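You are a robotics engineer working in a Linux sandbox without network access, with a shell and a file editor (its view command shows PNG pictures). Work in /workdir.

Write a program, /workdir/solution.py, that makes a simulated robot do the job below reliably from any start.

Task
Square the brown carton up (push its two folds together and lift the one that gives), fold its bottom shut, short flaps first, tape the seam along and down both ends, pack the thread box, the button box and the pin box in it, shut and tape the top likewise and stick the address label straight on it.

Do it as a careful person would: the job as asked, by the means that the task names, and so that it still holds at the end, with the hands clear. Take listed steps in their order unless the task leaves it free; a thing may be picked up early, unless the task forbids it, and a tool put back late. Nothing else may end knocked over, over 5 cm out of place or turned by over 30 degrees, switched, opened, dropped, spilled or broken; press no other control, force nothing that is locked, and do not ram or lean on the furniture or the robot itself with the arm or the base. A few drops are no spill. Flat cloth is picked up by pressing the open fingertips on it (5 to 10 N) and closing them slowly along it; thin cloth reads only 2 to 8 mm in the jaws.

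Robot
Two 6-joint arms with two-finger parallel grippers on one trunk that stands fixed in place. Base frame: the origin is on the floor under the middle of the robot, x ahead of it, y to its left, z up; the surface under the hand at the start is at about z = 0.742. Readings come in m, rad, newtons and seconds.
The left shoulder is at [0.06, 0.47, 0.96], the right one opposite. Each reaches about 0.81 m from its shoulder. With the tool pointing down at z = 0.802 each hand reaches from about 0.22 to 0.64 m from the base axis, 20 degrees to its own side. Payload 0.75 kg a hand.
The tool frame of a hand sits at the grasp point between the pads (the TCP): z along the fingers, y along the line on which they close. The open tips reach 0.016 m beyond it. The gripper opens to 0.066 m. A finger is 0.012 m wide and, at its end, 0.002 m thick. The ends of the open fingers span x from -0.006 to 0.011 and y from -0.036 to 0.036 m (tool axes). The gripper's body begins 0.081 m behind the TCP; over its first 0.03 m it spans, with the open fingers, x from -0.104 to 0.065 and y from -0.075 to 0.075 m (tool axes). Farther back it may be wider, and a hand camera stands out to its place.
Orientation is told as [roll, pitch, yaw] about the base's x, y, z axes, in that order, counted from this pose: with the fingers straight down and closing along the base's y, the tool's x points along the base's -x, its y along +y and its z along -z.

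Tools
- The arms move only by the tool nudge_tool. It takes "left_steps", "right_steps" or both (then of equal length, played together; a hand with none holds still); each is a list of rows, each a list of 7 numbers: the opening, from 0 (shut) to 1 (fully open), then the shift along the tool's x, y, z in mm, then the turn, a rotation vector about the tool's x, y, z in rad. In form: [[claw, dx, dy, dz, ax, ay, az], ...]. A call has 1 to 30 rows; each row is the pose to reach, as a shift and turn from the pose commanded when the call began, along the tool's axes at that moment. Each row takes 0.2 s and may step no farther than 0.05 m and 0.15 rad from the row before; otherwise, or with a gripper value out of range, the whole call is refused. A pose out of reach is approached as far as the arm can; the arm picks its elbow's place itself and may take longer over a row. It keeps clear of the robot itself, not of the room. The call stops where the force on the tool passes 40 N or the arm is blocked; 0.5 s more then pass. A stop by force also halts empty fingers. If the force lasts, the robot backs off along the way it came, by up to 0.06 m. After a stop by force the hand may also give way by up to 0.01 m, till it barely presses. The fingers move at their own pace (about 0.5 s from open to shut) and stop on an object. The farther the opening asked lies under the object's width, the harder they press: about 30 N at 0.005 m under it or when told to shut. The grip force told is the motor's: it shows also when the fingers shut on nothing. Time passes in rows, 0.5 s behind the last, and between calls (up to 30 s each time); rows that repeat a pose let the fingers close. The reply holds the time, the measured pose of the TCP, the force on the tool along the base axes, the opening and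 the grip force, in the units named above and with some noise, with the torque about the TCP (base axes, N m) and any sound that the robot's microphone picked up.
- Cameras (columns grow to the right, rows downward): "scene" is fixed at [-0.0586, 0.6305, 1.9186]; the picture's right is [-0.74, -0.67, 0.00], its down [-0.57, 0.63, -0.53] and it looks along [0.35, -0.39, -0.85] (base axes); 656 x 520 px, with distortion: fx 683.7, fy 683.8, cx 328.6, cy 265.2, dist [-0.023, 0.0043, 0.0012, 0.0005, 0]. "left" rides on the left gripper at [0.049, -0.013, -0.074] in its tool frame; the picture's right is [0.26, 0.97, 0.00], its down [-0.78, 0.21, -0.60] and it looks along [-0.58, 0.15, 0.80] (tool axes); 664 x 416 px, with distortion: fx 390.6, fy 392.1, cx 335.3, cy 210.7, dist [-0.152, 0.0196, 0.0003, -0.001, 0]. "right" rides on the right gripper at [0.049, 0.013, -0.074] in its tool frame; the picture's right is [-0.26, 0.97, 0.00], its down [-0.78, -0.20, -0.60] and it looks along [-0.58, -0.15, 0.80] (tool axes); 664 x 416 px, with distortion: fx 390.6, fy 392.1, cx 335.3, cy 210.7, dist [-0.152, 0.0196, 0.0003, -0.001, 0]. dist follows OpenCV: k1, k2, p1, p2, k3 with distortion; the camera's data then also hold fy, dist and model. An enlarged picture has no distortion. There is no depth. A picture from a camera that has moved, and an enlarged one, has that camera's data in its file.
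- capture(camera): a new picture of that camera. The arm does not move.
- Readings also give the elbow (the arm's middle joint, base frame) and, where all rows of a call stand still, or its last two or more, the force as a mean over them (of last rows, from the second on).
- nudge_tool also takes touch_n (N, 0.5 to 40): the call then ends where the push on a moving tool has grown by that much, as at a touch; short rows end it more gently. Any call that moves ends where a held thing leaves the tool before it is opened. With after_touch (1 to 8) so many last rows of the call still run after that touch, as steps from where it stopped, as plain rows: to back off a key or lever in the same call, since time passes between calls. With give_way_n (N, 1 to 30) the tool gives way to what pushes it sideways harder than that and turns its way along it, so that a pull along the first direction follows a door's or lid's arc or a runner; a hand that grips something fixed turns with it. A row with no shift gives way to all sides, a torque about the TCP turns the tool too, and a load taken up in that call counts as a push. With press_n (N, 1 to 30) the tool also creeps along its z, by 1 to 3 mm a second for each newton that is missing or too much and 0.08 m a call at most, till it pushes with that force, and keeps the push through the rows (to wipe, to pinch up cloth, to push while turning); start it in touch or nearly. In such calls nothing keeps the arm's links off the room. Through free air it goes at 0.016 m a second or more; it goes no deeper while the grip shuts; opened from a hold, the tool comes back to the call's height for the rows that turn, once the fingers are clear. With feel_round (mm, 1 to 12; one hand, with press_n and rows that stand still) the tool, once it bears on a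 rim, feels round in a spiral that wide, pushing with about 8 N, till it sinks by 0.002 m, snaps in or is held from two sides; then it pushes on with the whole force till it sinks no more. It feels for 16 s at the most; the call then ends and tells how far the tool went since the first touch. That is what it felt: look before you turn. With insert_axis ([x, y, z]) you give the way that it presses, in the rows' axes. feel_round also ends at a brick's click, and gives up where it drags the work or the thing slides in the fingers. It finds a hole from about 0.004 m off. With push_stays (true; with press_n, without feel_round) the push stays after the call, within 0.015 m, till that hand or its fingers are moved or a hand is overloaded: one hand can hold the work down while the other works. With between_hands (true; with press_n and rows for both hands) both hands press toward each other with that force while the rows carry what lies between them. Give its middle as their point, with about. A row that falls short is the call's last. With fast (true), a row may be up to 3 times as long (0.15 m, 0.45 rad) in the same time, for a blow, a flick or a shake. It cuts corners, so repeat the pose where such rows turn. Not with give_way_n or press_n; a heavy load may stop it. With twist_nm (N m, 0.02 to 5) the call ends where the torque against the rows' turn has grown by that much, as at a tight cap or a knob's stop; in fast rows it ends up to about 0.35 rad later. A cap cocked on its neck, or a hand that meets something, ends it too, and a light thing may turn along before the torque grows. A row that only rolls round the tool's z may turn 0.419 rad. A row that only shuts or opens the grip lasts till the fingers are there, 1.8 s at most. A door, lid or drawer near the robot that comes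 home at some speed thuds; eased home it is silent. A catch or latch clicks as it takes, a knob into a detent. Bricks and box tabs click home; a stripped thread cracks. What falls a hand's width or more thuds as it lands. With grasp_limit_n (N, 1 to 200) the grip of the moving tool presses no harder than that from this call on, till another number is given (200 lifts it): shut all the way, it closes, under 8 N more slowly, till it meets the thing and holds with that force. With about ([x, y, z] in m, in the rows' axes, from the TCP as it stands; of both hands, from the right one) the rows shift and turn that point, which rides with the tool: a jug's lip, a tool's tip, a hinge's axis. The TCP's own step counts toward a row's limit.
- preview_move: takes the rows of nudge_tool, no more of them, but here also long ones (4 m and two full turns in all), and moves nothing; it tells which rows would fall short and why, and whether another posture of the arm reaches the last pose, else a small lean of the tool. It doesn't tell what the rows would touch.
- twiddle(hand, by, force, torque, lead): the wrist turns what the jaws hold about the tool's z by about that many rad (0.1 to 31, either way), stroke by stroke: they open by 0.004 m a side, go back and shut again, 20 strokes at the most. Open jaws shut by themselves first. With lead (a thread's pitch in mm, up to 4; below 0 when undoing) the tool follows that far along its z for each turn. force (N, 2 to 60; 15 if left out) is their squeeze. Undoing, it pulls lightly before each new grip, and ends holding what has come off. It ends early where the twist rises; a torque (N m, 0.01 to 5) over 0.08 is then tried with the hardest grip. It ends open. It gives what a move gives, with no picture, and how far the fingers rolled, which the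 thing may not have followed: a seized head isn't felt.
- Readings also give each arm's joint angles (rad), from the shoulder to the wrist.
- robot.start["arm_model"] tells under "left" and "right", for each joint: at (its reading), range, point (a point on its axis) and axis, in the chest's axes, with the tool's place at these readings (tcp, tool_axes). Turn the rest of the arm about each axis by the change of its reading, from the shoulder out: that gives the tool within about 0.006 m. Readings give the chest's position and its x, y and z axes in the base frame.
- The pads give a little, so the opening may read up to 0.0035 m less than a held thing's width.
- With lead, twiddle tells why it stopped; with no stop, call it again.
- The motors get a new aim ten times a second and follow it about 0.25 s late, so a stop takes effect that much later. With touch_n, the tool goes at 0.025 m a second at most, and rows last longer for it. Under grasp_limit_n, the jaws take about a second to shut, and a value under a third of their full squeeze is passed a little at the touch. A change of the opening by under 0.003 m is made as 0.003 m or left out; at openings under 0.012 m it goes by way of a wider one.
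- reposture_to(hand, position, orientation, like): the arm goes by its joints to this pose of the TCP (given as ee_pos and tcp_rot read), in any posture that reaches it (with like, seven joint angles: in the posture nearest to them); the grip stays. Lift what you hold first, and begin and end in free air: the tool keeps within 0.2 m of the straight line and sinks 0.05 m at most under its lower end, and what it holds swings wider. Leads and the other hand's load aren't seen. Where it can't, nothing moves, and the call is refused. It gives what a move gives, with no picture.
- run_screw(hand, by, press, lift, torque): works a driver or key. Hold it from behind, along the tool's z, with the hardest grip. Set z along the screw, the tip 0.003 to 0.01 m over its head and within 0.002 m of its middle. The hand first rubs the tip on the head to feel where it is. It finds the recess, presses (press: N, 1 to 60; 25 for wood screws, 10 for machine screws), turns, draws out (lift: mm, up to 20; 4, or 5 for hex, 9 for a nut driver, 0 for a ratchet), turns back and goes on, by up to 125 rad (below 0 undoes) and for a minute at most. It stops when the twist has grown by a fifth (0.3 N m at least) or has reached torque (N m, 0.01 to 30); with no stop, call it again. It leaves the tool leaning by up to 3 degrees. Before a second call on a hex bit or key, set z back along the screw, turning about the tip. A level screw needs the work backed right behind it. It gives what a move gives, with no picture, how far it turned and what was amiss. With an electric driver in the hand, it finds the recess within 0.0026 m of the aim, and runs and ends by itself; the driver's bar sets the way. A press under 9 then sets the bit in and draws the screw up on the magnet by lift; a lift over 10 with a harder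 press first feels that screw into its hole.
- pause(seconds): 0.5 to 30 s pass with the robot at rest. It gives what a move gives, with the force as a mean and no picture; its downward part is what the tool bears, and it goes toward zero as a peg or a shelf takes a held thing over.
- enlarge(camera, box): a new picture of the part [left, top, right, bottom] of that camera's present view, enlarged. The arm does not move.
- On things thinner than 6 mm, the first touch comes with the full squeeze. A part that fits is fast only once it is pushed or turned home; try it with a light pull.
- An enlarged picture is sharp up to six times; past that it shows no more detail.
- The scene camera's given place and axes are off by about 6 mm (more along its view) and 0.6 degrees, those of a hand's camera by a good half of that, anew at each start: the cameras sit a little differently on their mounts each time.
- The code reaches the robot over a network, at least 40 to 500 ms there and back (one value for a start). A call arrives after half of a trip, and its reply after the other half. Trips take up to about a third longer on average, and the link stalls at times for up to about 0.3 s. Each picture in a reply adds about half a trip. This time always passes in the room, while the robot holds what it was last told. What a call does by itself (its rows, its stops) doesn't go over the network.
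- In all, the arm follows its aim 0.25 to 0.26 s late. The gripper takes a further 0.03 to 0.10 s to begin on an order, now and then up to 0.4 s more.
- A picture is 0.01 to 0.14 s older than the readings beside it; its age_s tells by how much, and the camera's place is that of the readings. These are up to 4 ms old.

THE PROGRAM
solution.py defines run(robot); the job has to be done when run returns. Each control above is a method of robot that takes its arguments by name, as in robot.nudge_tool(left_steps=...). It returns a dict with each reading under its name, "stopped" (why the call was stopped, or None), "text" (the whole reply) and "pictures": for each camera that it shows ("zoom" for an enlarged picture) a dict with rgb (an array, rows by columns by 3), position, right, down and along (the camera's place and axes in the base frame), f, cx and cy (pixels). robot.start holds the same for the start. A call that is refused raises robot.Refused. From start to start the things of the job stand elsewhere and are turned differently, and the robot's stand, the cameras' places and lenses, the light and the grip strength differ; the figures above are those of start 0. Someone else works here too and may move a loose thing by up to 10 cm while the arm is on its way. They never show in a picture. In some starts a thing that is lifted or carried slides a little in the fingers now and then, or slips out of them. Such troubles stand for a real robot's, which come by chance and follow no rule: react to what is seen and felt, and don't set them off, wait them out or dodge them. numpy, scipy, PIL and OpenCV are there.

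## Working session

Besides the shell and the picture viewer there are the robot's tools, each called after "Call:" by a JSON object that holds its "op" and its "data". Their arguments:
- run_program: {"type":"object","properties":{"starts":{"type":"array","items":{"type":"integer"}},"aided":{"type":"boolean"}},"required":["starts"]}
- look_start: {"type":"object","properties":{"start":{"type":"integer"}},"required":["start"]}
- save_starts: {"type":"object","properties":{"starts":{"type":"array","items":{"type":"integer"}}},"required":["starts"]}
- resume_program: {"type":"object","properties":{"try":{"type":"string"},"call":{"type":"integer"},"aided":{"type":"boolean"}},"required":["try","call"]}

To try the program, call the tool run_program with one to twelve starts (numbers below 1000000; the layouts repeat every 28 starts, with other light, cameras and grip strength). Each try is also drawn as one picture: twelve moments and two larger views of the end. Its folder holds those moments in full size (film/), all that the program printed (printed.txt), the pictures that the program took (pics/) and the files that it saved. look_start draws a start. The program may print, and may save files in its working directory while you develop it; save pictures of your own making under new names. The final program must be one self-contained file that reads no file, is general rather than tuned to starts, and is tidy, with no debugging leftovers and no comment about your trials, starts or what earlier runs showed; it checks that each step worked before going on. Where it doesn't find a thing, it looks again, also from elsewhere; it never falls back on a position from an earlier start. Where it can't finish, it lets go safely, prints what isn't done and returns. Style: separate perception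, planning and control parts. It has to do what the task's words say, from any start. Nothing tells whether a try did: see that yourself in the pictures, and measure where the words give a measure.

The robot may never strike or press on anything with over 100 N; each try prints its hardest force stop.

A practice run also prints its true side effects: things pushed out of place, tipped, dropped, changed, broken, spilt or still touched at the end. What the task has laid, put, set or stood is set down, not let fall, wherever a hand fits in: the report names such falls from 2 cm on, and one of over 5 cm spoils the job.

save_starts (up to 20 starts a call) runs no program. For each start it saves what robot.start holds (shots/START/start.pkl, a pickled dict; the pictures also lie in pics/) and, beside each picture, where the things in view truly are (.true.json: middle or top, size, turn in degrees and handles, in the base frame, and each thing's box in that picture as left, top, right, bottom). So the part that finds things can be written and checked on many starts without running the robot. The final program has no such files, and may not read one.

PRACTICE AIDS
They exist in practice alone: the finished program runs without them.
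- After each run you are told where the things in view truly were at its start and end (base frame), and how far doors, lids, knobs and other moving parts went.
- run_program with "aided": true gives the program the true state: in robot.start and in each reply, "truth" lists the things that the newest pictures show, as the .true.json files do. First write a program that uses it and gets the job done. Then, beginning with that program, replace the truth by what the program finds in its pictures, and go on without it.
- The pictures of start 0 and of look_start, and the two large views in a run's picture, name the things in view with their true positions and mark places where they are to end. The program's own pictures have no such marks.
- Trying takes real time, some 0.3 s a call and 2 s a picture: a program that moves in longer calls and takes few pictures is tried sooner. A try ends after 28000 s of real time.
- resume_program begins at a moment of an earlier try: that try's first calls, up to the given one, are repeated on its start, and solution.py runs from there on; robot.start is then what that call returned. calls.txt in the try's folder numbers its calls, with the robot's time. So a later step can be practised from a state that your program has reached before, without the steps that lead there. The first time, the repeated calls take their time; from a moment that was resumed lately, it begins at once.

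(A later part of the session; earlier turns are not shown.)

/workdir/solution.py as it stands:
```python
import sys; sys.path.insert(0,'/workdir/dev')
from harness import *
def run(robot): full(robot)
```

```bash
cd /workdir; cat src/84_close.py src/86_pack.py src/90_run.py; cat dev/harness.py dev/build.py
```

```text
def fold_flaps(place, short):
    """Folds a pair of the upper flaps farther than they are to stay, as they spring back."""
    arms, carton = place.arms, place.things[CARTON]
    fold, back = (SHORT_FOLD, SHORT_RETURN) if short else (LONG_FOLD, LONG_RETURN)
    paths, cost = folding_paths(carton, short, fold + back, place.fixed())
    print("fold", cost)
    place.take_places({side: path[0] for side, path in paths.items()})
    if carton_has_moved(place):
        return
    arms.settle(*SIDES)
    arms.move({side: path[1:len(fold)] for side, path in paths.items()}, step=0.01)
    arms.wait(15)
    arms.move({side: path[len(fold):] for side, path in paths.items()}, step=0.02)
    pair = SHORT_FLAPS if short else LONG_FLAPS
    joints = carton.joints.copy()
    joints[list(pair)] = 85 if short else 52
    place.things[CARTON] = carton.at(joints=joints)
    inspect(place, loose=pair)


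def note_gun(hand, gun):
    hand.hold(gun, GUN_BALLS)
    hand.load, hand.load_centre = GUN_MASS, hand.held.p
    hand.tool_point, hand.upright = hand.held.point(ROLLER), hand.held.R[:, 2]


def measure_gun(place, views):
    """Finds how the gun lies in the right hand; tells whether it is there at all."""
    hand = place.arms[RIGHT]
    if abs(hand.opening - HANDLE_WIDTH) > 0.006:
        return False
    expected = hand.held.carried(HOME, hand.pose)
    gun, fit = fit_held_gun(expected, hand.pose, views, list(place.things.values()))
    print("gun", round(float(fit), 2), (expected.R.T @ (gun.point(ROLLER) - expected.point(ROLLER)) * 1000).round(), np.degrees(rotvec(expected.R.T @ gun.R)).round())
    if fit > 0.3:
        note_gun(hand, gun)
    return fit > 0.3


def take_gun(place):
    """Grips the gun by its handle; lifted, it swings down until it bears on the palm."""
    arms, hand = place.arms, place.arms[RIGHT]
    above, goal = easiest(RIGHT, gun_grasps(place.things[GUN]),
                          Obstacles(place.blocks(("table", "mat", GUN))))[0]
    place.take_places({RIGHT: above})
    if has_moved(place, GUN, [place.view(RIGHT), place.close_view(goal.p, 0.22)], 0.002):
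        return
    arms.move({RIGHT: goal.by(0.025 * Z)})
    arms.settle(RIGHT)
    arms.move({RIGHT: goal}, step=0.01)
    arms.grip(RIGHT, 0.0, hold=4, grasp_limit_n=200)
    if abs(hand.opening - HANDLE_WIDTH) > 0.006:
        raise Trouble("the fingers missed the handle of the gun")
    gun = place.things.pop(GUN)
    if place.gun_home is None:
        place.gun_grasp, place.gun_home = goal, gun
    hand.load, hand.load_centre = GUN_MASS, vec(0.05, 0, 0.03)
    arms.shift(RIGHT, 0.15 * Z, step=0.005)
    note_gun(hand, HANGING_GUN.carried(HOME, hand.pose))


def put_gun(place):
    """Lays the gun down where it was taken from; it swings back as its roller meets the table."""
    arms, hand, goal = place.arms, place.arms[RIGHT], place.gun_grasp._replace(grip=0.0)
    place.travel(RIGHT, goal.by(0.15 * Z))
    hand.tool_point = None
    arms.move({RIGHT: goal.by(0.11 * Z)}, step=0.01)
    arms.move({RIGHT: goal}, step=0.005)
    hand.let_go()
    arms.grip(RIGHT, 0.6)
    arms.shift(RIGHT, 0.08 * Z)
    place.things[GUN], place.gun_home = place.gun_home, None
    locate(place, GUN, [place.view(RIGHT), place.close_view(goal.p, 0.22)])


def bear_down(place, path, force):
    """Brings the left hand down along a path to the top of the carton, and keeps it pressed."""
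    arms, goal = place.arms, path[-1]
    arms.settle(LEFT)
    arms.move({LEFT: [goal.by(0.025 * Z), goal.by(push=-5 * Z), goal.by(push=-force * Z)]}, step=0.01)
    print("bear", (arms[LEFT].pose[0] - goal.p).round(4))
    if abs(arms[LEFT].pose[0][2] - goal.p[2]) > 0.008:
        raise Trouble("the left hand did not come to rest on the shut flaps")


def lift_off(place, side, height=0.06):
    aim = place.arms[side].aim
    place.arms.move({side: [aim.by(push=ZERO), aim.by(height * Z, push=ZERO)]})


def roll(place, stages, hold=0):
    """Takes the gun through stages of the taping; gives the sounds that it made."""
    arms, heard = place.arms, len(place.arms.sounds)
    arms.move({RIGHT: taping_path(place.things[CARTON], arms[RIGHT].held, stages)},
              step=0.006, spin=0.05, hold=hold, restarts=1)
    return arms.sounds[heard:]


def roller_place(place):
    """Where the roller is along and above the seam."""
    carton = place.things[CARTON]
    along, _, above = (place.arms[RIGHT].point() - carton.top) @ carton.R
    return along, above


def start_strip(place):
    """Rolls tape up the far end and on to the long flaps, which the left hand holds shut."""
    arms, hand, carton = place.arms, place.arms[RIGHT], place.things[CARTON]
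    hold = easiest(LEFT, seam_holds(carton), place.fixed())[0]
    place.take_places({LEFT: hold[0], RIGHT: taping_path(carton, hand.held, TAPE_NEAR)[0]})
    if carton_has_moved(place):
        return False
    bear_down(place, hold, 16)
    place.things[CARTON] = place.things[CARTON].with_joints(UPPER, 90, 90, 90, 90)
    if not measure_gun(place, [place.view(LEFT), place.close_view(hand.point() + 0.07 * Z, 0.2)]):
        raise Trouble("the gun is not in the hand as it should be")
    roll(place, TAPE_NEAR[1:])
    arms.settle(RIGHT, tolerance=0.003)
    roll(place, TAPE_UP, hold=2)
    for stages in (TAPE_OVER, TAPE_IN):
        roll(place, stages)
        arms.settle(RIGHT, tolerance=0.004)
    roll(place, TAPE_ON)
    return True


def run_strip(place):
    lift_off(place, LEFT)
    hold = easiest(LEFT, side_holds(place.things[CARTON]), place.fixed())[0]
    place.travel(LEFT, hold[0])
    bear_down(place, hold, 16)
    roll(place, TAPE_ALONG)


def end_strip(place):
    """Rolls the tape down the near end, and tilts the gun until its teeth cut it.

    Pressed on that end, the gun turns in the fingers and prises them open: the wider they are,
    the lower the roller is.
    """
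    arms, hand = place.arms, place.arms[RIGHT]
    roll(place, TAPE_OFF)
    arms.settle(RIGHT, tolerance=0.004)
    opening = hand.opening
    roll(place, TAPE_PRESS)
    along, _, rise, inward, down = TAPE_PRESS[0]
    sunk = np.interp(hand.opening - opening, (0, 0.0011, 0.0035), (0.004, 0.016, 0.03))
    above = min(sunk - TAPE_TAIL, -0.012)
    print("prised", hand.opening - opening, above)
    roll(place, [(along, above, rise, inward, down)])
    cut = any("snap" in roll(place, [(along, above, rise, inward, 0)]) for rise in (44, 52, 60, 68))
    roll(place, TAPE_AWAY[:2])
    lift_off(place, LEFT)
    place.rest(LEFT, around(place.things[CARTON].top, 0.15))
    roll(place, TAPE_AWAY[2:])
    print("cut", cut)


def tape_is_on(place):
    """Looks at the seam and both ends of the carton."""
    carton = place.things[CARTON]
    views = [place.look(side, carton.top + sign * 0.09 * carton.u, 0.06, -sign * carton.u - 1.2 * Z, 0.22)
             for side, sign in zip(SIDES, (-1, 1))]
    for side in SIDES:
        place.rest(side, around(carton.top, 0.15))
    views.insert(0, place.close_view(carton.centre, 0.2))
    if not track(place, views):
        views += inspect(place)
    marks = tape_marks(place.things[CARTON], views)
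    print("tape", marks.round(2))
    return not (marks < 0.08).any()
def turn_over(place):
    """Squeezes the carton between two opposite upright edges and turns it about that diagonal."""
    arms, carton = place.arms, place.things[CARTON]
    target = plan_packing_place(place.fixed(boxes=True), place.things["mat"], carton)
    stages = turning_over(carton, target)
    place.take_places({side: at_edge(side, *stages[0], out=0.045) for side in SIDES})
    if carton_has_moved(place):
        return
    arms.move(edge_paths(stages[:1], out=0.012))
    arms.settle(*SIDES)
    arms.move(edge_paths(stages[:1]), step=0.004)
    arms.move(edge_paths(stages[:1], 9), hold=2)
    arms.move(edge_paths(stages, 9), step=0.012, spin=0.07, restarts=2)
    arms.move(edge_paths(stages[-1:]), step=0.01)
    arms.move(edge_paths(stages[-1:], out=0.05), step=0.01)
    place.things[CARTON] = target
    inspect(place, guesses=[carton])


def pack(place, name):
    """Takes a box by one end, lowers it into the carton until it nears the floor and lets go."""
    arms, hand = place.arms, place.arms[LEFT]
    if hand.held is None:
        place.rest(RIGHT, around(place.things[CARTON].top, 0.15))
        take_box(place, name, BOX_SIZES[name][0] / 2 - 0.018, range(PACKING[name][1], 22, 4))
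        arms.shift(LEFT, 0.04 * Z, step=0.015)
    way_in, way_out = packing_path(place.things[CARTON], hand.held, name)
    place.travel(LEFT, way_in[0])
    if carton_has_moved(place):
        return
    arms.settle(LEFT)
    arms.move({LEFT: way_in[1:3]}, step=0.02)
    arms.move({LEFT: way_in[3:]}, step=0.008, spin=0.06)
    arms.grip(LEFT, min(1.0, (hand.opening + 0.012) / JAW))
    hand.let_go()
    arms.move({LEFT: way_out}, step=0.02)


def is_packed(place, name):
    """Looks into the carton for a box that is neither on the table nor in the hand."""
    if name in place.things or place.arms[LEFT].held is not None:
        return False
    for side, direction in ((LEFT, -Z), (RIGHT, 0.3 * X - Z), (LEFT, 0.4 * Y - Z)):
        view = place.look(side, place.things[CARTON].centre, 0.08, direction, 0.28)
        share = share_in_carton(place.things[CARTON], name, [view])
        print("in carton", name, share)
        if share > 0.15:
            return True
    place.tumbled.add(name)
    locate(place, name, scan(place))
    return False


def draw_along(place, target):
    """Pinches the near short flap of the open carton and draws the carton to the target."""
    arms, carton = place.arms, place.things[CARTON]
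    above, *path = easiest(LEFT, turning_paths(carton, target), place.fixed())[0]
    place.rest(RIGHT, around(target.top, 0.15))
    place.travel(LEFT, above)
    if carton_has_moved(place):
        return
    arms.settle(LEFT)
    arms.move({LEFT: path[0]}, step=0.015)
    arms.grip(LEFT, 0.0, hold=4, grasp_limit_n=200)
    arms.move({LEFT: [goal.by(0.004 * Z, grip=0.0) for goal in path] + [path[-1].by(grip=0.0)]},
              step=0.012, spin=0.06)
    arms.grip(LEFT, 0.6)
    arms.shift(LEFT, -0.08 * path[-1].R[:, 2])
    place.things[CARTON] = glide(carton, target, 1)
    inspect(place)


def take_label(place):
    """Pinches the label's free end and peels it off the feeder."""
    arms, hand = place.arms, place.arms[RIGHT]
    above, goal, *path = easiest(RIGHT, label_grasps(place.things[FEEDER]),
                                 place.fixed(without=FEEDER))[0]
    place.take_places({RIGHT: above})
    if has_moved(place, FEEDER, [place.view(RIGHT), place.close_view(goal.p, 0.14)], 0.002):
        return
    arms.settle(RIGHT)
    arms.move({RIGHT: goal}, step=0.01)
    arms.settle(RIGHT)
    arms.move({RIGHT: path[0]}, hold=2, grasp_limit_n=200)
    arms.move({RIGHT: path[1]}, hold=4)
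    arms.move({RIGHT: path[2:]}, step=0.005)
    hand.hold(pinched_label(-90).carried(HOME, hand.pose), LABEL_BALLS)
    feeder = place.things[FEEDER]
    place.things[FEEDER] = Thing(BARE_FEEDER_SHAPE, feeder.p, feeder.R)


def lay_label(place):
    """Lays the label on the carton; the left hand holds it while the right lets go, and wipes."""
    arms, hand, carton = place.arms, place.arms[RIGHT], place.things[CARTON]
    place.take_places({RIGHT: label_path(carton, hand.held, LABEL_LAYING)[0]})
    expected = hand.held.carried(HOME, hand.pose)
    views = [place.look(LEFT, expected.p, 0.06, vec(0.1, -0.6, -1), 0.22), place.close_view(expected.p, 0.12)]
    label, fit = fit_held_label(expected, hand.pose, views, list(place.things.values()))
    print("label", fit, (expected.R.T @ (label.p - expected.p)).round(4), np.degrees(rotvec(expected.R.T @ label.R)).round(1))
    if fit < 0.4:
        raise Trouble("the label is not in the hand")
    hand.hold(label, LABEL_BALLS)
    if carton_has_moved(place):
        return
    carton, held = place.things[CARTON], hand.held
    path = label_path(carton, held, LABEL_LAYING)
    arms.move({RIGHT: path[0]}, step=0.01)
    arms.settle(RIGHT)
    arms.move({RIGHT: path[1:]}, step=0.006, spin=0.06)
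    hand.let_go()
    wipe = easiest(LEFT, wiping_paths(carton), place.fixed())[0]
    place.travel(LEFT, wipe[0], room=0.012)
    bear_down(place, wipe, 12)
    leave = label_path(carton, held, LABEL_LEAVING, 0.15)
    arms.move({RIGHT: leave[0]}, step=0.004, hold=3)
    arms.move({RIGHT: leave[1]}, step=0.004)
    arms.move({LEFT: wipe[1].by(-0.035 * carton.u, push=-8 * Z)}, step=0.005)
    arms.move({RIGHT: leave[2]}, step=0.01)
    arms.move({LEFT: wipe[1].by(0.047 * carton.u, push=-8 * Z)}, step=0.005)
    lift_off(place, LEFT)


def label_is_on(place):
    """Looks whether the label lies flat and straight on the top of the carton."""
    carton = place.things[CARTON]
    label = Thing(LABEL_SHAPE, carton.top + carton.R @ vec(0, LABEL_ASIDE, 0.0025), carton.R)
    place.rest(RIGHT, around(carton.top, 0.15))
    views = [place.look(LEFT, label.p, 0.07, -Z, 0.22)]
    place.rest(LEFT, around(carton.top, 0.15))
    label, fit = best_fit([label], views + [place.close_view(label.p, 0.14)], [carton])
    print("label on", fit, carton.R.T @ (label.p - carton.top), heading(label.R[:, 0]) - heading(carton.u))
    return fit > 0.5 and norm(label.R[:, 0] - carton.u) < np.radians(8)
def recover(place):
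    """After trouble: backs the hands off, and notes what they have lost."""
    for side in SIDES:
        hand = place.arms[side]
        if hand.held is not None and hand.held.shape is not LABEL_SHAPE and hand.opening < 0.012:
            hand.let_go()
        if hand.held is None:
            place.withdraw(side)


def persist(place, step, done, look_again, tries=6):
    """Repeats a step until it is seen to be done."""
    reason = "it did not work"
    for _ in range(tries):
        try:
            step(place)
            if done(place):
                return
        except Trouble as trouble:
            reason = trouble
            print(f"Trying again, as {trouble}.")
            recover(place)
            look_again(place)
            if done(place):
                return
    raise Trouble(reason)


def look_for_carton(place):
    """Finds the carton again, flat or opened to any angle."""
    carton = place.things[CARTON]
    if abs(carton.R[2, 2]) < 0.5:
        place.things[CARTON] = carton.with_joints(0, max(carton.corner_angle, 8))
        inspect(place, loose=(0,))
    else:
        inspect(place, loose=(0, 1, 2, 3, 4))


def square_carton(place):
    rises = itertools.cycle(TIP_RISES)

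    def step(place):
        if place.things[CARTON].corner_angle < 12:
            lay_out(place)
        square_up(place, dict(zip(SIDES, next(rises))))

    persist(place, step, lambda place: place.things[CARTON].corner_angle > 78, look_for_carton)


def stand_carton(place):
    persist(place, stand_up, lambda place: place.things[CARTON].R[2, 2] > 0.9, look_for_carton)


def shut_flaps(place):
    def folded(pair, angle):
        return lambda place: place.things[CARTON].joints[list(pair)].min() > angle

    persist(place, lambda place: fold_flaps(place, True), folded(SHORT_FLAPS, 74), look_for_carton)
    persist(place, lambda place: fold_flaps(place, False), folded(LONG_FLAPS, 36), look_for_carton)


def tape_up(place):
    hand = place.arms[RIGHT]
    persist(place, take_gun, lambda place: hand.held is not None, lambda place: locate(place, GUN, scan(place)))
    for _ in range(4):
        if start_strip(place):
            break
    run_strip(place)
    end_strip(place)
    put_gun(place)
    if not tape_is_on(place):
        print("TAPE NOT ON")


def turn_carton_over(place):
    persist(place, turn_over, lambda place: place.things[CARTON].joints[LOWER] > 45, inspect)


def pack_boxes(place):
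    for name in PACKING:
        persist(place, lambda place: pack(place, name), lambda place: is_packed(place, name), inspect)


def turn_carton_round(place):
    target = closing_place(place, True)

    def is_there(place):
        carton = place.things[CARTON]
        return norm(carton.centre - target.centre) < 0.02 and norm(carton.u - target.u) < 0.1

    persist(place, lambda place: draw_along(place, target), is_there, inspect)


def stick_label(place):
    hand = place.arms[RIGHT]
    persist(place, take_label, lambda place: hand.held is not None, lambda place: None)
    for _ in range(4):
        if hand.held is not None:
            lay_label(place)
    if not label_is_on(place):
        raise Trouble("the label does not lie straight on the carton")


STEPS = ((calibrate, "finding the mat"), (survey, "finding the things"),
         (square_carton, "squaring the carton up"), (stand_carton, "standing it up"),
         (shut_flaps, "shutting its bottom"), (tape_up, "taping its bottom"),
         (turn_carton_over, "turning it over"), (pack_boxes, "packing the boxes"),
         (turn_carton_round, "turning it round"), (shut_flaps, "shutting its top"),
         (tape_up, "taping its top"), (stick_label, "sticking the label on"))


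def run(robot):
    place = Workplace(robot)
    for index, (step, _) in enumerate(STEPS):
        try:
            step(place)
        except Trouble as trouble:
            recover(place)
            print(f"Stopped, as {trouble}. Not done:", ", ".join(name for _, name in STEPS[index:]))
            return
"""dev wrapper: logs, stores every shot with truth, checkpoints. solution.py: from harness import *; def run(robot): play(robot,[steps],ckpt)"""
import sys,os,io,pickle,time,traceback; sys.path.insert(0,'/workdir/dev')
import build; sol=build.load()
from sol import *
np.set_printoptions(precision=4,suppress=True,linewidth=220)
LOG=None; G=dict(n=0,truth={},t0=time.time(),place=None)
def log(*a):
    global LOG
    LOG=LOG or open('log.txt','a',buffering=1); print(f"[{G['n']}]",*a,file=LOG)
sol.print=log
def shapes():
    d={k:v for k,v in vars(sol).items() if isinstance(v,Shape)}; d.update(BOX_SHAPES); return d
def dump(o,f):
    ids={id(v):k for k,v in shapes().items()}
    class P(pickle.Pickler):
        def persistent_id(s,x): return 'robot' if isinstance(x,Proxy) else ids.get(id(x)) if isinstance(x,Shape) else None
    P(f).dump(o)
def undump(f,robot=None):
    class U(pickle.Unpickler):
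        def persistent_load(s,k): return robot if k=='robot' else shapes()[k]
    return U(f).load()
class Proxy:
    def __init__(s,r): s.r=r; s.start=r.start; s.Refused=r.Refused; G['truth']={t['name']:t for t in r.start.get('truth',[])}
    def __getattr__(s,name):
        if name.startswith('__'): raise AttributeError(name)
        def f(**k):
            try: r=getattr(s.r,name)(**k)
            except s.Refused as e: log('REFUSED',name,str(e)[:150]); raise
            G['n']+=1
            if 'time_s' in r: G['last']=r
            if r.get('pictures'): G['seen']={t['name']:t for t in r.get('truth',[])}; G['truth'].update(G['seen'])
            if r.get('stopped') or 'out of reach' in r.get('text',''): log('!!',r.get('stopped') or [l for l in r['text'].split('\n') if 'out of reach' in l][0][:170])
            if r.get('heard'): log('heard',r['heard'])
            return r
        return f
_shoot=Workplace.shoot
def shoot(s,camera,box=None):
    sh=_shoot(s,camera,box); pic=dict(sh.picture); pic['rgb']=cv2.imencode('.png',pic['rgb'])[1]
    with open('shots.pkl','ab') as f: dump(dict(n=G['n'],shot=sh._replace(picture=pic),truth=G.get('seen',{}),things=dict(s.things),hands={h:s.arms[h].pose for h in SIDES}),f)
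    return sh
Workplace.shoot=shoot
def load_shots(run):
    out=[]; f=open(f'/workdir/runs/{run}/shots.pkl','rb')
    while True:
        try: d=undump(f)
        except EOFError: return out
        out.append(d)
def decoded(d): return d['shot']._replace(picture=dict(d['shot'].picture,rgb=cv2.imdecode(d['shot'].picture['rgb'],1)))
def save(place,name):
    with open(name+'.pkl','wb') as f: dump((G['n'],G['truth'],place),f)
    log('CKPT',name,f"t={G.get('last',{}).get('time_s',0):.0f} real={time.time()-G['t0']:.0f} cpu={time.process_time():.0f}")
def restore(path,robot=None):
    G['n'],G['truth'],place=undump(open(f'/workdir/runs/{path}.pkl','rb'),robot); return place
def show(place,tag='',*hs):
    o=tag
    for h in hs or SIDES:
        H=place.arms[h]; p,R=H.pose; o+=f" |{h[0]} {(p*1000).round().astype(int)} e{np.round((p-H.aim.p)*1000).astype(int)} r{np.round(np.degrees(rotvec(R@H.aim.R.T))).astype(int)} F{H.force.round().astype(int)} g{H.opening*1000:.0f}"
    log(o)
def play(robot,steps,ckpt=None):
    r=Proxy(robot); place=restore(ckpt,r) if ckpt else Workplace(r); G['place']=place
    if ckpt:
        was=[place.arms[h].read[0] for h in SIDES]; place.arms._note(robot.start)
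        if max(norm(place.arms[h].read[0]-w) for h,w in zip(SIDES,was))>.012: log('REPLAY DIVERGED'); return
    for i,s in enumerate(steps):
        try: s(place)
        except Trouble as e: log('TROUBLE',s.__name__,e,[f'{f.name}:{f.lineno}' for f in traceback.extract_tb(e.__traceback__)][1:]); save(place,'trouble'); return
        except Exception: log(traceback.format_exc()[-1200:]); return
        save(place,G.get('names',{}).get(i,s.__name__))
def truth_things():
    import layouts; return layouts.from_truth(G['truth'])
def joints(tag=''):
    T=G.get('seen',{}); c=T.get('brown carton')
    log('   true',tag,' '.join(f"{''.join(w[0] if w!='back' else 'K' for w in n.split()[2:])}={t['now']:.0f}" for n,t in sorted(T.items()) if 'now' in t and 'carton' in n and abs(t['now'])>.9 and 'back wall' not in n),(c['centre'],c['yaw'],c['tilt']) if c else '')
def errors(place):
    T=G['truth']; o=''
    for k,n,off,da in ((CARTON,'brown carton',ZERO,0),(GUN,'blue tape gun',vec(.037,.0075,0),0),(FEEDER,'address label',ZERO,90),*((b,b,ZERO,0) for b in BOX_SIZES)):
        if k in place.things and n in T:
            t=place.things[k]; o+=f" {k.split()[0]} {((t.p-vec(*T[n]['centre'])-turn(Z,T[n]['yaw'])@off)*1000).round().astype(int)[:2]}{wrap(heading(t.R[:,0])-T[n]['yaw']-da,KINDS[k].period):.0f}"
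    log('   errors',o)

def true_carton():
    T=G['truth']; W=[vec(*T[k]['centre']) for k in ('brown carton','brown carton back wall') if k in T]; return (np.mean(W,0).round(3),T['brown carton']['yaw'])
_track=sol.track
def track(*a,**k):
    r=_track(*a,**k); joints(str(true_carton())); return r
sol.track=track
def named(name,f): g=lambda p:f(p); g.__name__=name; return g

def true_gun():
    t=G.get('seen',{}).get('blue tape gun'); return t
_roll=sol.roll
def roll(place,stages,hold=0):
    r=_roll(place,stages,hold); spy(place,stages[-1]); return r
sol.roll=roll
def spy(place,tag):
    c=place.things[CARTON]; H=place.arms[RIGHT]; o=''
    if G.get('spy'):
        place.shoot_closely(H.point(),.1); g=H.held.carried(HOME,H.pose); T=G['seen']
        if 'blue tape gun' in T: t=gun_truth(T['blue tape gun'],g.R); o=f"true {(c.R.T@(t.point(ROLLER)-c.top)*1000).round()} rot {np.degrees(rotvec(g.R.T@t.R)).round(1)} {T.get('brown carton',{}).get('centre')}"
    log('  roll',tag,'at',(c.R.T@(H.point()-c.top)*1000).round(),o,'F',(c.R.T@H.force).round(),'g',round(H.opening*1000,1),'q2',H.q[2].round(2))
_settle=Arms.settle
def settle(s,*sides,**k):
    n=G['n']; e0=[(s[h].point()-s[h].point(s[h].aim[:2]))*1000 for h in sides]; _settle(s,*sides,**k)
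    if G.get('spy'): log('  settle',G['n']-n,[(a.round(),((s[h].point()-s[h].point(s[h].aim[:2]))*1000).round()) for a,h in zip(e0,sides)])
Arms.settle=settle
def gun_truth(t,R):
    c=vec(*t['centre']); h=vec(*t['handles'][0])-c
    def f(x):
        Q=rot(x)@R; g=Q[:,0]
        return np.r_[(Q@[-.094,-.0175,0]-h)/.001,(Q[2,2]-np.cos(np.radians(t['tilt'])))/.01,g@turn(Z,t['yaw'])[:,1]/.01,x/.5]
    Q=rot(least_squares(f,np.zeros(3)).x)@R; return Thing(GUN_SHAPE,c+Q@vec(.037,.0075,0),Q)
_send=Arms._send
def send(s,rows,options):
    before={h:s[h].read_q.copy() for h in rows}
    _send(s,rows,options)
    with open('moves.pkl','ab') as f:
        for h,row in rows.items():
            H=s[h]; qs=[nearest_form(posture(h,c.p,c.R),H.read_q) for c in row[-3:]]
            pickle.dump(dict(n=G['n'],side=h,sent=qs,read=H.read_q,before=before[h],rub=H.rubbing,load=H.load,centre=H.load_centre,push=H.aim.push,bias=H.bias,step=H.in_step,opt=bool(options),off=H.offsets,aim=H.aimed_q),f)
Arms._send=send

ALL=[named(f'{i}',s) for i,(s,_) in enumerate(STEPS)]
def full(robot,ckpt=None,upto=99): play(robot,ALL[int(ckpt.split('/')[1])+1 if ckpt else 0:upto],ckpt)
"""concatenates src/*.py; 'load()' execs them with true file names"""
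import glob,types,sys
def files(): return sorted(glob.glob('/workdir/src/*.py'))
def text(): return '\n\n\n'.join(open(f).read().strip('\n') for f in files())+'\n'
def load(name='sol'):
    m=types.ModuleType(name); sys.modules[name]=m
    for f in files(): exec(compile(open(f).read(),f,'exec'),m.__dict__)
    return m
if __name__=='__main__': open('/workdir/solution.py','w').write(text())
```

```bash
cd /workdir; cat src/35_shapes.py; sed -n 1,431p src/30_vision.py | head -c 16000
```

```text
# ======================================================================================
# Perception: the things of the job
# ======================================================================================

TABLE_Z, MAT_Z = 0.74, 0.742
MAT_HALF = vec(0.145, 0.19)
MAT_SHAPE = Shape([slab(*np.outer(MAT_HALF, (-1, 1)), (-0.0005, 0), "green")], 0.006)
POSTER_SHAPE = Shape([slab((0, 0.305), (-0.215, 0.215), (-0.003, 0), "white")], 0.01)

LENGTH, WIDTH, HEIGHT, FLAP, CARD = 0.2, 0.14, 0.096, 0.0712, 0.0034
SHORT_FLAP_DROP = 0.004
FRONT, FAR_END, BACK, NEAR_END = range(4)
UPPER, LOWER = 1, 5
SHORT_FLAPS, LONG_FLAPS = (UPPER + FAR_END, UPPER + NEAR_END), (UPPER + FRONT, UPPER + BACK)


def carton_links(joints):
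    """Frames of the walls, upper and lower flaps: x along the wall, z out of the carton."""
    side = WIDTH * blend(X, Y, joints[0])
    corners = np.array([ZERO, LENGTH * X, LENGTH * X + side, side]) - LENGTH / 2 * X
    along = unit(np.roll(corners, -1, 0) - corners)
    out = np.cross(along, Z)
    walls = np.stack([along, np.tile(Z, (4, 1)), out], -1)
    middles = (corners + np.roll(corners, -1, 0)) / 2 + CARD / 2 * out
    hinges = (HEIGHT / 2 - SHORT_FLAP_DROP * vec(0, 1, 0, 1))[:, None] * Z
    upper = walls @ about(0, -np.radians(joints[UPPER:UPPER + 4]))
    lower = walls @ about(2, np.pi) @ about(0, -np.radians(joints[LOWER:LOWER + 4]))
    return np.vstack([walls, upper, lower]), np.vstack([middles, middles + hinges,
                                                        middles - hinges])


def carton_shape():
    card = (-CARD / 2, CARD / 2)
    long_wall = slab((-LENGTH / 2, LENGTH / 2), (-HEIGHT / 2, HEIGHT / 2), card, "card")
    low = HEIGHT / 2 - SHORT_FLAP_DROP
    short_wall = slab((-WIDTH / 2, WIDTH / 2), (-low, low), card, "card")
    long_flap = slab((-LENGTH / 2, LENGTH / 2), (0, FLAP), card, "card")
    short_flap = slab((0.004 - WIDTH / 2, WIDTH / 2 - 0.004), (0, FLAP), card, "card")
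    return Shape([long_wall, short_wall] * 2 + [long_flap, short_flap] * 4, 0.01, carton_links)


CARTON_SHAPE = carton_shape()


class Carton(Thing):
    """The carton. Its frame lies on the inside of the front wall: u along it, v into the carton
    and w toward the upper flaps. Its joints are the angle between the walls, then how far each
    upper and each lower flap is folded in."""

    @property
    def u(self):
        return self.R[:, 0]

    @property
    def v(self):
        return self.R[:, 1]

    @property
    def corner_angle(self):
        return self.joints[0]

    @property
    def centre(self):
        return self.p + WIDTH / 2 * blend(self.u, self.v, self.corner_angle)

    @property
    def top(self):
        return self.centre + HEIGHT / 2 * self.R[:, 2]

    def with_joints(self, first, *angles):
        joints = self.joints.copy()
        joints[first:first + len(angles)] = angles
        return self.at(joints=joints)


def lying_carton(x, y, yaw, corner_angle=2.0):
    R = turn(Z, yaw) @ turn(X, 90)
    return Carton(CARTON_SHAPE, vec(x, y, MAT_Z + CARD), R, [corner_angle] + [0] * 8)


def standing_carton(centre, yaw, upper=(0, 0, 0, 0), lower_shut=False):
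    R = turn(Z, yaw)
    height = MAT_Z + HEIGHT / 2 + (CARD / 2 if lower_shut else FLAP)
    p = vec(centre[0], centre[1], height) - WIDTH / 2 * R[:, 1]
    return Carton(CARTON_SHAPE, p, R, [90, *upper] + [90 * lower_shut] * 4)


def box_shape(length, width, height, colour):
    return Shape([slab((-length / 2, length / 2), (-width / 2, width / 2),
                       (-height / 2, height / 2), colour)], 0.005)


BOX_SIZES = {"thread box": vec(0.105, 0.052, 0.034), "button box": vec(0.082, 0.048, 0.032),
             "pin box": vec(0.072, 0.044, 0.026)}
BOX_SHAPES = {name: box_shape(*size, colour)
              for (name, size), colour in zip(BOX_SIZES.items(), ("green", "purple", "red"))}

# The gun's frame: origin in the middle of the roll, x toward the roller, z along the roll's axis.
ROLLER, ROLLER_RADIUS = vec(0.104, -0.058, 0), 0.0125
HANDLE_WIDTH, GUN_MASS = 0.02, 0.45
GUN_Z = TABLE_Z + 0.029
GUN_SHAPE = Shape([
    disc(vec(0, 0), 0.055, (-0.024, 0.024), "tape"),
    disc(vec(0, 0), 0.037, (0.024, 0.025), "blue"),
    slab((-0.191, -0.06), (-0.0355, -0.0145), (-0.0155, 0.0155), "blue"),
    disc(ROLLER[:2], ROLLER_RADIUS, (-0.024, 0.024), "tape", 12),
    Solid(np.array([(0.0485, 0.023), (0.0925, -0.064), (0.0935, -0.0635), (0.0495, 0.0235)]),
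          -0.024, 0.024, "tape"),
    Solid(np.array([(0.0945, -0.0335), (0.112, -0.05), (0.113, -0.049), (0.0955, -0.0325)]),
          -0.024, 0.024, "tape"),
    Solid(np.array([(-0.075, -0.04), (0.1, -0.066), (0.115, -0.055), (0.1, -0.03), (0, 0.015),
                    (-0.075, 0.015)]), -0.029, -0.027, ""),
], 0.006)

# The label's frame: x from the end that is free on the feeder to the other end.
LABEL_LENGTH, LABEL_WIDTH, LABEL_Z = 0.1, 0.062, TABLE_Z + 0.0755
LABEL_SOLID = slab((-LABEL_LENGTH / 2, LABEL_LENGTH / 2), (-LABEL_WIDTH / 2, LABEL_WIDTH / 2),
                   (-0.0003, 0), "white")
FEEDER_SOLID = slab((-0.016, 0.091), (-0.059, 0.059), (TABLE_Z - LABEL_Z, -0.0005), "dark")
LABEL_SHAPE = Shape([LABEL_SOLID], 0.004)
FEEDER_SHAPE = Shape([FEEDER_SOLID, LABEL_SOLID], 0.005)
BARE_FEEDER_SHAPE = Shape([FEEDER_SOLID], 0.005)


class Kind(NamedTuple):
    """A thing that lies loose on the table, and how well its outline must agree with pictures."""
    model: Thing
    radius: float
    period: int
    least: float


CARTON, GUN, FEEDER, LABEL = "carton", "tape gun", "label feeder", "label"
KINDS = {CARTON: Kind(lying_carton(0, 0, 0), 0.22, 360, 0.55),
         GUN: Kind(Thing(GUN_SHAPE, GUN_Z * Z, LEVEL), 0.17, 360, 0.42),
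         FEEDER: Kind(Thing(FEEDER_SHAPE, LABEL_Z * Z, LEVEL), 0.11, 360, 0.42),
         **{name: Kind(Thing(BOX_SHAPES[name], (TABLE_Z + size[2] / 2) * Z, LEVEL), 0.07, 180, 0.55)
            for name, size in BOX_SIZES.items()}}


def on_table(thing):
    return np.r_[0.02, 0.02, 0, 0, 0, 10, np.zeros(len(thing.joints))]


def in_hand(hand_pose, slides, swings):
    """How far a held thing may have slid along and swung about each of the tool's axes."""
    p, R = hand_pose

    def spread(thing):
        return ([np.r_[slide * axis, ZERO] for slide, axis in zip(slides, R.T)]
                + [swing * np.r_[np.radians(np.cross(axis, thing.p - p)), axis]
                   for swing, axis in zip(swings, R.T)])
    return spread


def best_fit(trials, views, others=(), spread=on_table):
    """Refines each trial; gives the best and its agreement with the views."""
    fits = [refine(trial, views, spread(trial), others) for trial in trials]
    best = max(fits, key=lambda fit: score(fit, views, 0.002, others))
    return best, agreement(best, views, others)


def find(kind, views, region, others=()):
    """A thing's best place in a region of the table, and its agreement with the views."""
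    trials = sightings(kind.model, views, region, np.arange(0, kind.period, 10), others)
    return best_fit(trials, views, others)


def box_extent(name, box):
    """Length, width and height of a box as it lies."""
    length, width, height = BOX_SIZES[name]
    return vec(length, width, height) if abs(box.R[2, 2]) > 0.7 else vec(length, height, width)


def on_its_side(name):
    model = KINDS[name].model.at((TABLE_Z + BOX_SIZES[name][1] / 2) * Z, turn(X, 90))
    return KINDS[name]._replace(model=model)


def share_in_carton(carton, name, views):
    """How much of a box's top the views show inside the open carton, at the most."""
    size, colour = BOX_SIZES[name], BOX_SHAPES[name].colours[0]
    along, across = np.meshgrid(np.arange(-0.095, 0.096, 0.005), np.arange(-0.065, 0.066, 0.005))
    points = carton.centre + np.stack([along, across, np.full_like(along, -0.012)], -1) @ carton.R.T
    return max(view.read(view.colour(colour), view.project(points)).sum()
               for view in views) * 0.005 ** 2 / (size[0] * size[1])


def tape_marks(carton, views):
    """By how much the middle is warmer in colour than the sides: up the near end, along the seam
    and down the far end. NaN where no view shows it."""
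    end = LENGTH / 2 + CARD
    stations = ([(-end, z, -X) for z in (-0.024, -0.012)]
                + [(x, CARD / 2, Z) for x in np.linspace(-0.085, 0.085, 6)]
                + [(end, z, X) for z in (-0.012, -0.024)])
    marks = np.full(len(stations), np.nan)
    for view, (index, (x, z, out)) in itertools.product(views, enumerate(stations)):
        points = carton.top + np.array([(x, y, z) for y in (-0.05, -0.04, -0.009, 0.009, 0.04, 0.05)]) @ carton.R.T
        pixels = view.project(points[None])
        if unit(view.position - points[2]) @ carton.R @ out > 0.25 and view.clear(pixels).all():
            warmth = view.read(view.warmth, pixels)[0]
            marks[index] = np.fmax(marks[index], warmth[2:4].min() - np.median(warmth[[0, 1, 4, 5]]))
    return marks


def slit_darkness(carton, views):
    """How much darker the views are where the slits between the flat carton's flaps should be."""
    across = WIDTH - LENGTH / 2 - 0.002 + np.linspace(-0.012, 0.012, 13)
    points = np.array([[carton.point(vec(s, 0.006, sign * w)) for s in across]
                       for sign in (-1, 1) for w in np.linspace(0.06, 0.11, 6)])
    total = 0.0
    for view in views:
        pixels = view.project(points)
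        light = view.read(view.light, pixels)[view.clear(pixels).all(1)]
        total += np.clip(light[:, [0, -1]].min(1) - light[:, 3:-3].min(1), 0, 0.4).sum()
    return total


def right_way_round(carton, views):
    """The flat carton looks the same when turned by half a turn, save for its slits."""
    other = carton.at(carton.p + WIDTH * carton.u, turn(Z, 180) @ carton.R)
    return max((carton, other), key=lambda trial: slit_darkness(trial, views))


def fit_carton(carton, views, others, loose=()):
    """Fits the carton's place, and its joints; those named in loose may be at any angle."""
    spread = np.r_[0.01, 0.01, 0, 0, 0, 5, 4, [5] * 4, [0] * 4]
    carton = refine(carton, views, spread, others, (0.02, 0.012, 0.008))
    for joint in loose:
        angles = np.arange(5, 130, 8) if joint == 0 else np.arange(-14, 91 if joint % 2 else 107, 8)
        carton = sweep(carton, views, 6 + joint, angles - carton.joints[joint], 0.004, others)
    return refine(carton, views, spread, others, (0.008, 0.005, 0.003, 0.002))


def track_carton(guesses, views, others, loose=()):
    """The carton as the views show it, and its agreement; the first view is the scene's."""
    fits = [fit_carton(guesses[0], views, others, loose)]
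    if agreement(fits[0], views, others) < 0.5:
        fits += [fit_carton(trial, views, others, loose) for guess in guesses
                 for trial in silhouette_matches(guess, guess.centre, views[0], "card", range(-50, 51, 10), 0.13)]
    best = max(fits, key=lambda fit: score(fit, views, 0.003, others))
    return best, agreement(best, views, others)


def fit_held_gun(gun, hand_pose, views, others):
    """The gun as it hangs in the fingers, about whose closing line it may have swung."""
    p, R = hand_pose
    trials = [gun.carried((p, LEVEL), (p, turn(R[:, 1], swing))) for swing in (0, -8, 8, -18, 18)]
    return best_fit(trials, views, others, in_hand(hand_pose, (0.004, 0.001, 0.004), (0.7, 4, 0.7)))


def fit_held_label(label, hand_pose, views, others):
    """The label as it lies between the pads, were it not to droop; and its agreement."""
    tips = (hand_pose[0] + TIP * hand_pose[1][:, 2], hand_pose[1])
    across, normal = label.R[:, 1], label.R[:, 2]
    trials = [label.carried((tips[0], LEVEL), (tips[0], turn(across, droop) @ turn(normal, skew)))
              for droop in (0, 10, 22) for skew in (0, -10, 10)]
    seen, fit = best_fit(trials, views, others, in_hand(tips, (0.004, 0.001, 0.004), (6, 6, 1)))
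    flat = rot(np.cross(seen.R[:, 2], normal))
    return seen.carried((tips[0], LEVEL), (tips[0], flat)), fit


def find_poster(mat, view):
    """The poster that leans behind the mat, or None."""
    trials = [Thing(POSTER_SHAPE, mat.p + vec(x, y, 0), turn(Z, yaw) @ turn(Y, -60))
              for x in np.arange(0.16, 0.42, 0.02) for y in np.arange(-0.175, 0.18, 0.035)
              for yaw in range(-12, 13, 6)]
    trials.sort(key=lambda trial: -score(trial, [view], 0.012))
    fits = [refine(trial, [view], (0.02, 0.02, 0, 0, 0, 5), reaches=(0.03, 0.02, 0.012, 0.006))
            for trial in trials[:4]]
    best = max(fits, key=lambda fit: score(fit, [view], 0.005))
    return best if evidence(best, [view], 0.006).sum() > 25 else None
# ======================================================================================
# Perception: pictures, and the fitting of shapes to them
# ======================================================================================

class View:
    """A picture with the place of its camera, and the colour of each pixel by name.

    Colours are judged against that of the table. Dark pixels near the given balls are taken
    for the robot and count neither for nor against a fit.
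    """

    def __init__(self, picture, balls, table_colour=None, pose=None):
        self.position, self.axes = pose or camera_pose(picture)
        self.focal = vec(picture["f"], picture.get("fy", picture["f"]))
        self.centre = vec(picture["cx"], picture["cy"])
        self.lens = picture["dist"] if picture.get("dist") is not None else np.zeros(5)
        self.rgb = cv2.GaussianBlur(picture["rgb"].astype(np.float32), (0, 0), 0.8)
        self.size = np.array(self.rgb.shape[1::-1])
        logs = np.log(self.rgb + 8)
        self.table_colour = self._table_colour(logs) if table_colour is None else table_colour
        red, green, blue = np.moveaxis(logs - self.table_colour.astype(np.float32), -1, 0)
        clipped = self.rgb[..., 0] > 248
        red = np.where(clipped, np.maximum(red, (green - 0.42 * blue) / 0.58), red)
        self.light = (red + green + blue) / 3
        self.warmth = red - blue
        self.hue = green - red + 0.42 * self.warmth
        self.hidden = self._robot_pixels(*balls)
        self._colours = {}

    def _table_colour(self, logs):
        x, y = np.meshgrid(np.linspace(0.33, 0.6, 40), np.linspace(-0.55, 0.55, 120))
        pixels = self.project(np.stack([x, y, np.full_like(x, TABLE_Z)], -1).reshape(-1, 3))
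        pixels = pixels[self.shows(pixels)].astype(int)
        samples = logs[pixels[:, 1], pixels[:, 0]] if len(pixels) > 200 else logs.reshape(-1, 3)
        light = samples.sum(1)
        return np.median(samples[light >= np.percentile(light, 75)], 0)

    def _robot_pixels(self, centres, radii):
        near = np.zeros(self.light.shape, np.uint8)
        depths = self.depth(centres)
        for pixel, depth, radius in zip(self.project(centres), depths, radii):
            if depth > 0.01:
                size = self.focal[0] * (radius + 0.012) / depth
                cv2.circle(near, tuple(int(v) for v in pixel), int(size), 1, -1)
        grey = (self.light < -0.45) & (self.warmth < -0.08) | (self.light < -1.1) & (
            self.warmth < 0.3)
        robot = (near & grey & (np.abs(self.hue) < 0.15) & (self.warmth > -0.5)).astype(np.uint8)
        robot = cv2.morphologyEx(robot, cv2.MORPH_OPEN, np.ones((3, 3), np.uint8))
        return cv2.dilate(robot, np.ones((5, 5), np.uint8)).astype(np.float32)

    def colour(self, name):
        """How surely each pixel has this colour, from 0 to 1."""
        if name not in self._colours:
            sure = COLOURS[name](self.light, self.warmth, self.hue)
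            self._colours[name] = sure.astype(np.float32)
        return self._colours[name]

    def depth(self, points):
        return (points - self.position) @ self.axes[:, 2]

    def project(self, points, pose=None):
        position, axes = pose or (self.position, self.axes)
        local = (points - position) @ axes
        depth = np.maximum(local[..., 2], 0.002)
        x, y = local[..., 0] / depth, local[..., 1] / depth
        k1, k2, p1, p2, _ = self.lens
        r = np.minimum(x * x + y * y, 2.0)
        scale = 1 + k1 * r + k2 * r * r
        return np.stack([x * scale + 2 * p1 * x * y + p2 * (r + 2 * x * x),
                         y * scale + 2 * p2 * x * y + p1 * (r + 2 * y * y)],
                        -1) * self.focal + self.centre

    def shows(self, pixels):
        return ((pixels > 2) & (pixels < self.size - 3)).all(-1)

    def read(self, image, pixels, outside=0.0):
        """Values of an image at a two-dimensional array of pixel positions."""
        if pixels.size == 0:
            return np.zeros(pixels.shape[:-1] + image.shape[2:], np.float32)
        return cv2.remap(image, np.clip(pixels, -9, 9000).astype(np.float32), None,
                         cv2.INTER_LINEAR, borderMode=cv2.BORDER_CONSTANT, borderValue=outside)

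    def clear(self, pixels):
        return self.read(self.hidden, pixels, 1.0) < 0.1


def camera_pose(picture):
    return (np.array(picture["position"], float),
            axes_from(np.array(picture["along"], float), np.array(picture["down"], float)))


def untinted(hue, width=0.1):
    return ramp(np.abs(hue), width + 0.1, width)


COLOURS = {
    "card": lambda light, warmth, hue: (ramp(warmth, 0.15, 0.27) * ramp(warmth, 1.05, 0.8)
                                        * untinted(hue)),
    "tape": lambda light, warmth, hue: ramp(warmth, 0.55, 0.75) * untinted(hue, 0.17),
    "red": lambda light, warmth, hue: ramp(hue, -0.08, -0.2) * ramp(warmth, -0.05, 0.1),
    "purple": lambda light, warmth, hue: ramp(hue, -0.08, -0.2) * ramp(warmth, 0.05, -0.1),
    "green": lambda light, warmth, hue: ramp(hue, 0.08, 0.2),
    "blue": lambda light, warmth, hue: ramp(warmth, -0.42, -0.58) * untinted(hue, 0.15),
    "white": lambda light, warmth, hue: (ramp(warmth, 0.03, -0.1) * ramp(light, -0.6, -0.35)
                                         * untinted(hue)),
    "dark": lambda light, warmth, hue: (ramp(light, -0.45, -0.75) * ramp(warmth, 0.1, -0.05)
                                        * ramp(warmth, -0.6, -0.45) * untinted(hue)),
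}


class Solid(NamedTuple):
    """A convex prism: a counter-clockwise polygon between two heights."""
    polygon: np.ndarray
    low: float
    high: float
    colour: str


def slab(x, y, z, colour):
    return Solid(np.array([(x[0], y[0]), (x[1], y[0]), (x[1], y[1]), (x[0], y[1])]), *z, colour)


def disc(centre, radius, z, colour, corners=24):
    angles = np.arange(corners) * 2 * np.pi / corners
    radius *= 2 / (1 + np.cos(np.pi / corners))
    return Solid(centre + radius * np.c_[np.cos(angles), np.sin(angles)], *z, colour)


class Shape:
    """Solids with points along their edges; links maps joint angles to the solids' frames."""

    def __init__(self, solids, spacing=0.008, links=None):
        self.solids, self.links = solids, links
        self.colours = np.array([solid.colour for solid in solids])
        faces = max(len(solid.polygon) for solid in solids) + 2
        self.normals = np.zeros((len(solids), faces, 3))
        self.offsets = np.ones((len(solids), faces))
        rows = []
        for index, solid in enumerate(solids):
            low = np.c_[solid.polygon, np.full(len(solid.polygon), solid.low)]
            high = low + (solid.high - solid.low) * Z
            sides = unit(np.cross(np.roll(low, -1, 0) - low, Z))
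            self.normals[index, :len(low) + 2] = np.vstack([sides, Z, -Z])
            self.offsets[index, :len(low) + 2] = np.r_[dot(sides, low), solid.high, -solid.low]
            for i, side in enumerate(sides):
                j = (i + 1) % len(low)
                for a, b, other in ((low[i], low[j], -Z), (high[i], high[j], Z),
                                    (low[i], high[i], sides[i - 1])):
                    count = round(norm(b - a) / spacing) if solid.colour else 0
                    rows += [(index, a + (b - a) * (k + 0.5) / count, unit(b - a), side, other)
                             for k in range(count)]
        self.owner, self.points, self.tangents, self.face_a, self.face_b = map(
            np.array, zip(*rows))


class Thing:
    """A shape at a place, with the angles of its joints."""

    def __init__(self, shape, p, R, joints=()):
        self.shape, self.p, self.R, self.joints = shape, p, R, np.array(joints, float)
        if shape.links:
            axes, places = shape.links(self.joints)
        else:
            axes, places = np.tile(LEVEL, (len(shape.solids), 1, 1)), np.zeros((1, 3))
        self.axes = R @ axes
        self.places = np.broadcast_to(p + places @ R.T, (len(axes), 3))

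    def at(self, p=None, R=None, joints=None):
        return type(self)(self.shape, self.p if p is None else p, self.R if R is None else R,
                          self.joints if joints is None else joints)

    def changed(self, change):
        """Shifted by change[:3], turned by change[3:6] and with change[6:] added to the joints."""
        return self.at(self.p + change[:3], rot(np.radians(change[3:6])) @ self.R,
                       self.joints + change[6:])

    def carried(self, before, after):
        """Where it gets to when a frame that holds it goes from one pose to another."""
        R = after[1] @ before[1].T
        return self.at(after[0] + R @ (self.p - before[0]), R @ self.R)

    def point(self, local):
        return self.p + self.R @ local

    def edge_points(self, indices):
        owner = self.shape.owner[indices]
        return self.places[owner] + turned(self.axes[owner], self.shape.points[indices])

    def corners(self, index):
        solid = self.shape.solids[index]
        local = np.vstack([np.c_[solid.polygon, np.full(len(solid.polygon), z)]
                           for z in (solid.low, solid.high)])
        return self.places[index] + local @ self.axes[index].T

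    def blocks(self):
        blocks = []
        for solid, axes, place in zip(self.shape.solids, self.axes, self.places):
            low, high = np.r_[solid.polygon.min(0), solid.low], np.r_[solid.polygon.max(0),
                                                                      solid.high]
            blocks.append(Block(place + axes @ (low + high) / 2, (high - low) / 2, axes))
        return blocks

    def hit(self, origin, directions):
        """How far each ray goes until it meets the thing, and which solid it meets."""
        normals = self.shape.normals @ np.swapaxes(self.axes, 1, 2)
        gaps = self.shape.offsets - dot(normals, (origin - self.places)[:, None])
        rates = (normals.reshape(-1, 3) @ directions.T).reshape(*gaps.shape, -1)
        times = gaps[..., None] / np.where(rates == 0, 1e-12, rates)
        enter = np.where(rates < 0, times, 0).max(1)
        leave = np.where(rates >= 0, times, np.inf).min(1)
        lengths = np.where(enter < leave, enter, np.inf)
        return lengths.min(0), lengths.argmin(0)


class Outline:
    """The edge points of a thing that a view should show, with their outward normals in it.

    A point is free where another colour lies behind it; elsewhere only shading marks it.
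    """

    def __init__(self, thing, view, others=()):
        shape, axes = thing.shape, thing.axes[thing.shape.owner]
        points = thing.edge_points(slice(None))
        rays = unit(points - view.position)
        a, b = turned(axes, shape.face_a), turned(axes, shape.face_b)
        index = np.flatnonzero((dot(a, rays) * dot(b, rays) < 0) & view.shows(
            view.project(points)) & (view.depth(points) > 0.03))
        points, rays, axes = points[index], rays[index], axes[index]
        across = np.cross(turned(axes, shape.tangents[index]), rays)
        outward = unit(across) * np.sign(dot(across, (a + b)[index]))[:, None]
        distance, colours = norm(points - view.position), shape.colours[shape.owner[index]]
        probes = np.vstack([rays, unit(points + 0.003 * outward - view.position)])
        seen = (points[:, 2] > TABLE_Z - 0.004) & (norm(across) > 0.3)
        nearest, free, flush = np.full(len(index), np.inf), np.ones_like(seen), ~seen
        for body in (thing, *others):
            (ahead, beside), (_, solid) = (np.split(v, 2) for v in body.hit(view.position, probes))
            seen &= (ahead > distance - 0.002) & (beside > distance - 0.02)
            closer = beside < nearest
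            nearest = np.minimum(nearest, beside)
            free = np.where(closer, body.shape.colours[solid] != colours, free)
            level = np.abs(dot(body.axes[solid][:, :, 2], axes[:, :, 2])) > 0.85
            flush = np.where(closer, level & (beside < distance + 0.009), flush)
        keep = seen & (free | ~flush)
        self.view, self.index, self.free = view, index[keep], free[keep]
        self.points, self.colours = points[keep], colours[keep]
        self.pixels = view.project(self.points)
        along = view.project(self.points + 0.001 * np.cross(outward, rays)[keep]) - self.pixels
        step = view.project(self.points + 0.001 * outward[keep]) - self.pixels
        normals = unit(along[:, ::-1] * vec(1, -1))
        self.normals = normals * np.sign(dot(normals, step))[:, None]
        self.scale = 1000 * np.abs(dot(self.normals, step))

    def _profile(self, offsets):
        """Pixels along the normals, and how surely each has its edge point's own colour."""
        pixels = self.pixels[:, None] + offsets[..., None] * self.normals[:, None]
        own = np.zeros(pixels.shape[:2], np.float32)
        for colour in set(self.colours):
            rows = self.colours == colour
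            own[rows] = self.view.read(self.view.colour(colour), pixels[rows])
        return pixels, own

    def evidence(self, width):
        """For each point that is not hidden: whether an edge lies within width, from -1 to 1."""
        pixels, own = self._profile(np.maximum(width * self.scale, 2.0)[:, None] * vec(-1, 1))
        light = self.view.read(self.view.light, pixels)
        shading = own[:, 0] * ramp(np.abs(light[:, 0] - light[:, 1]), 0.03, 0.15)
        value = np.where(self.free, np.maximum(own[:, 0] - own[:, 1], 0.5 * shading
                                               - (own[:, 1] > own[:, 0] + 0.5)), shading)
        return value[self.view.clear(pixels).all(1)]

    def matches(self, reach):
        """The likeliest edge within reach of each point: its pixel and its weight."""
        limits = np.maximum(reach * self.scale, 2.0)
        span = int(min(limits.max(initial=2), 90)) + 4
        steps = np.arange(-span, span + 1.0)
        pixels, own = self._profile(steps[None])
        rgb = self.view.read(self.view.rgb, pixels)
        clear = self.view.clear(pixels)
        change = norm(rgb[:, 2:] - rgb[:, :-2])
        strength = change[:, 2:-2] / (norm(rgb[:, 3:-3]) + 60)
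        inside, outside = own[:, :-6], own[:, 6:]
        likely = np.where(self.free[:, None], np.maximum(inside - outside, 0.15 * inside), inside)
        peak = (change[:, 2:-2] >= change[:, 1:-3]) & (change[:, 2:-2] > change[:, 3:-1])
        offsets = steps[3:-3] / limits[:, None]
        merit = likely * ramp(strength, 0.015, 0.12) * (
            peak & clear[:, :-6] & clear[:, 6:] & (np.abs(offsets) <= 1))
        best = (merit * np.sqrt(strength) * np.exp(-offsets ** 2)).argmax(1)
        rows = np.arange(len(best))
        before, here, after = (change[rows, best + k] for k in (1, 2, 3))
        shift = np.clip((after - before) / np.maximum(4 * here - 2 * before - 2 * after, 1e-6),
                        -0.5, 0.5)
        found = self.pixels + (steps[3:-3][best] + shift)[:, None] * self.normals
        return found, merit[rows, best]


def evidence(thing, views, width, others=()):
    return np.concatenate([Outline(thing, view, others).evidence(width) for view in views])


def score(thing, views, width, others=()):
    return (evidence(thing, views, width, others) - 0.3).sum()


def agreement(thing, views, others=(), least=15):
    """The share of the thing's outline that the views bear out."""
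    values = evidence(thing, views, 0.003, others)
    return values.sum() / max(len(values), least)


def robust_step(misses, slopes, weights, x, rounds=8):
    """The change of x that best cancels the misses, outliers aside, and keeps x near zero."""
    step = np.zeros(len(x))
    for _ in range(rounds):
        trusted = slopes.T * (weights / (1 + (misses + slopes @ step) ** 2))
        step = np.linalg.solve(trusted @ slopes + np.eye(len(x)), -trusted @ misses - x)
    return step


def refine(thing, views, spread, others=(), reaches=(0.012, 0.008, 0.005, 0.003, 0.002)):
    """Moves a thing until its outline lies 
```

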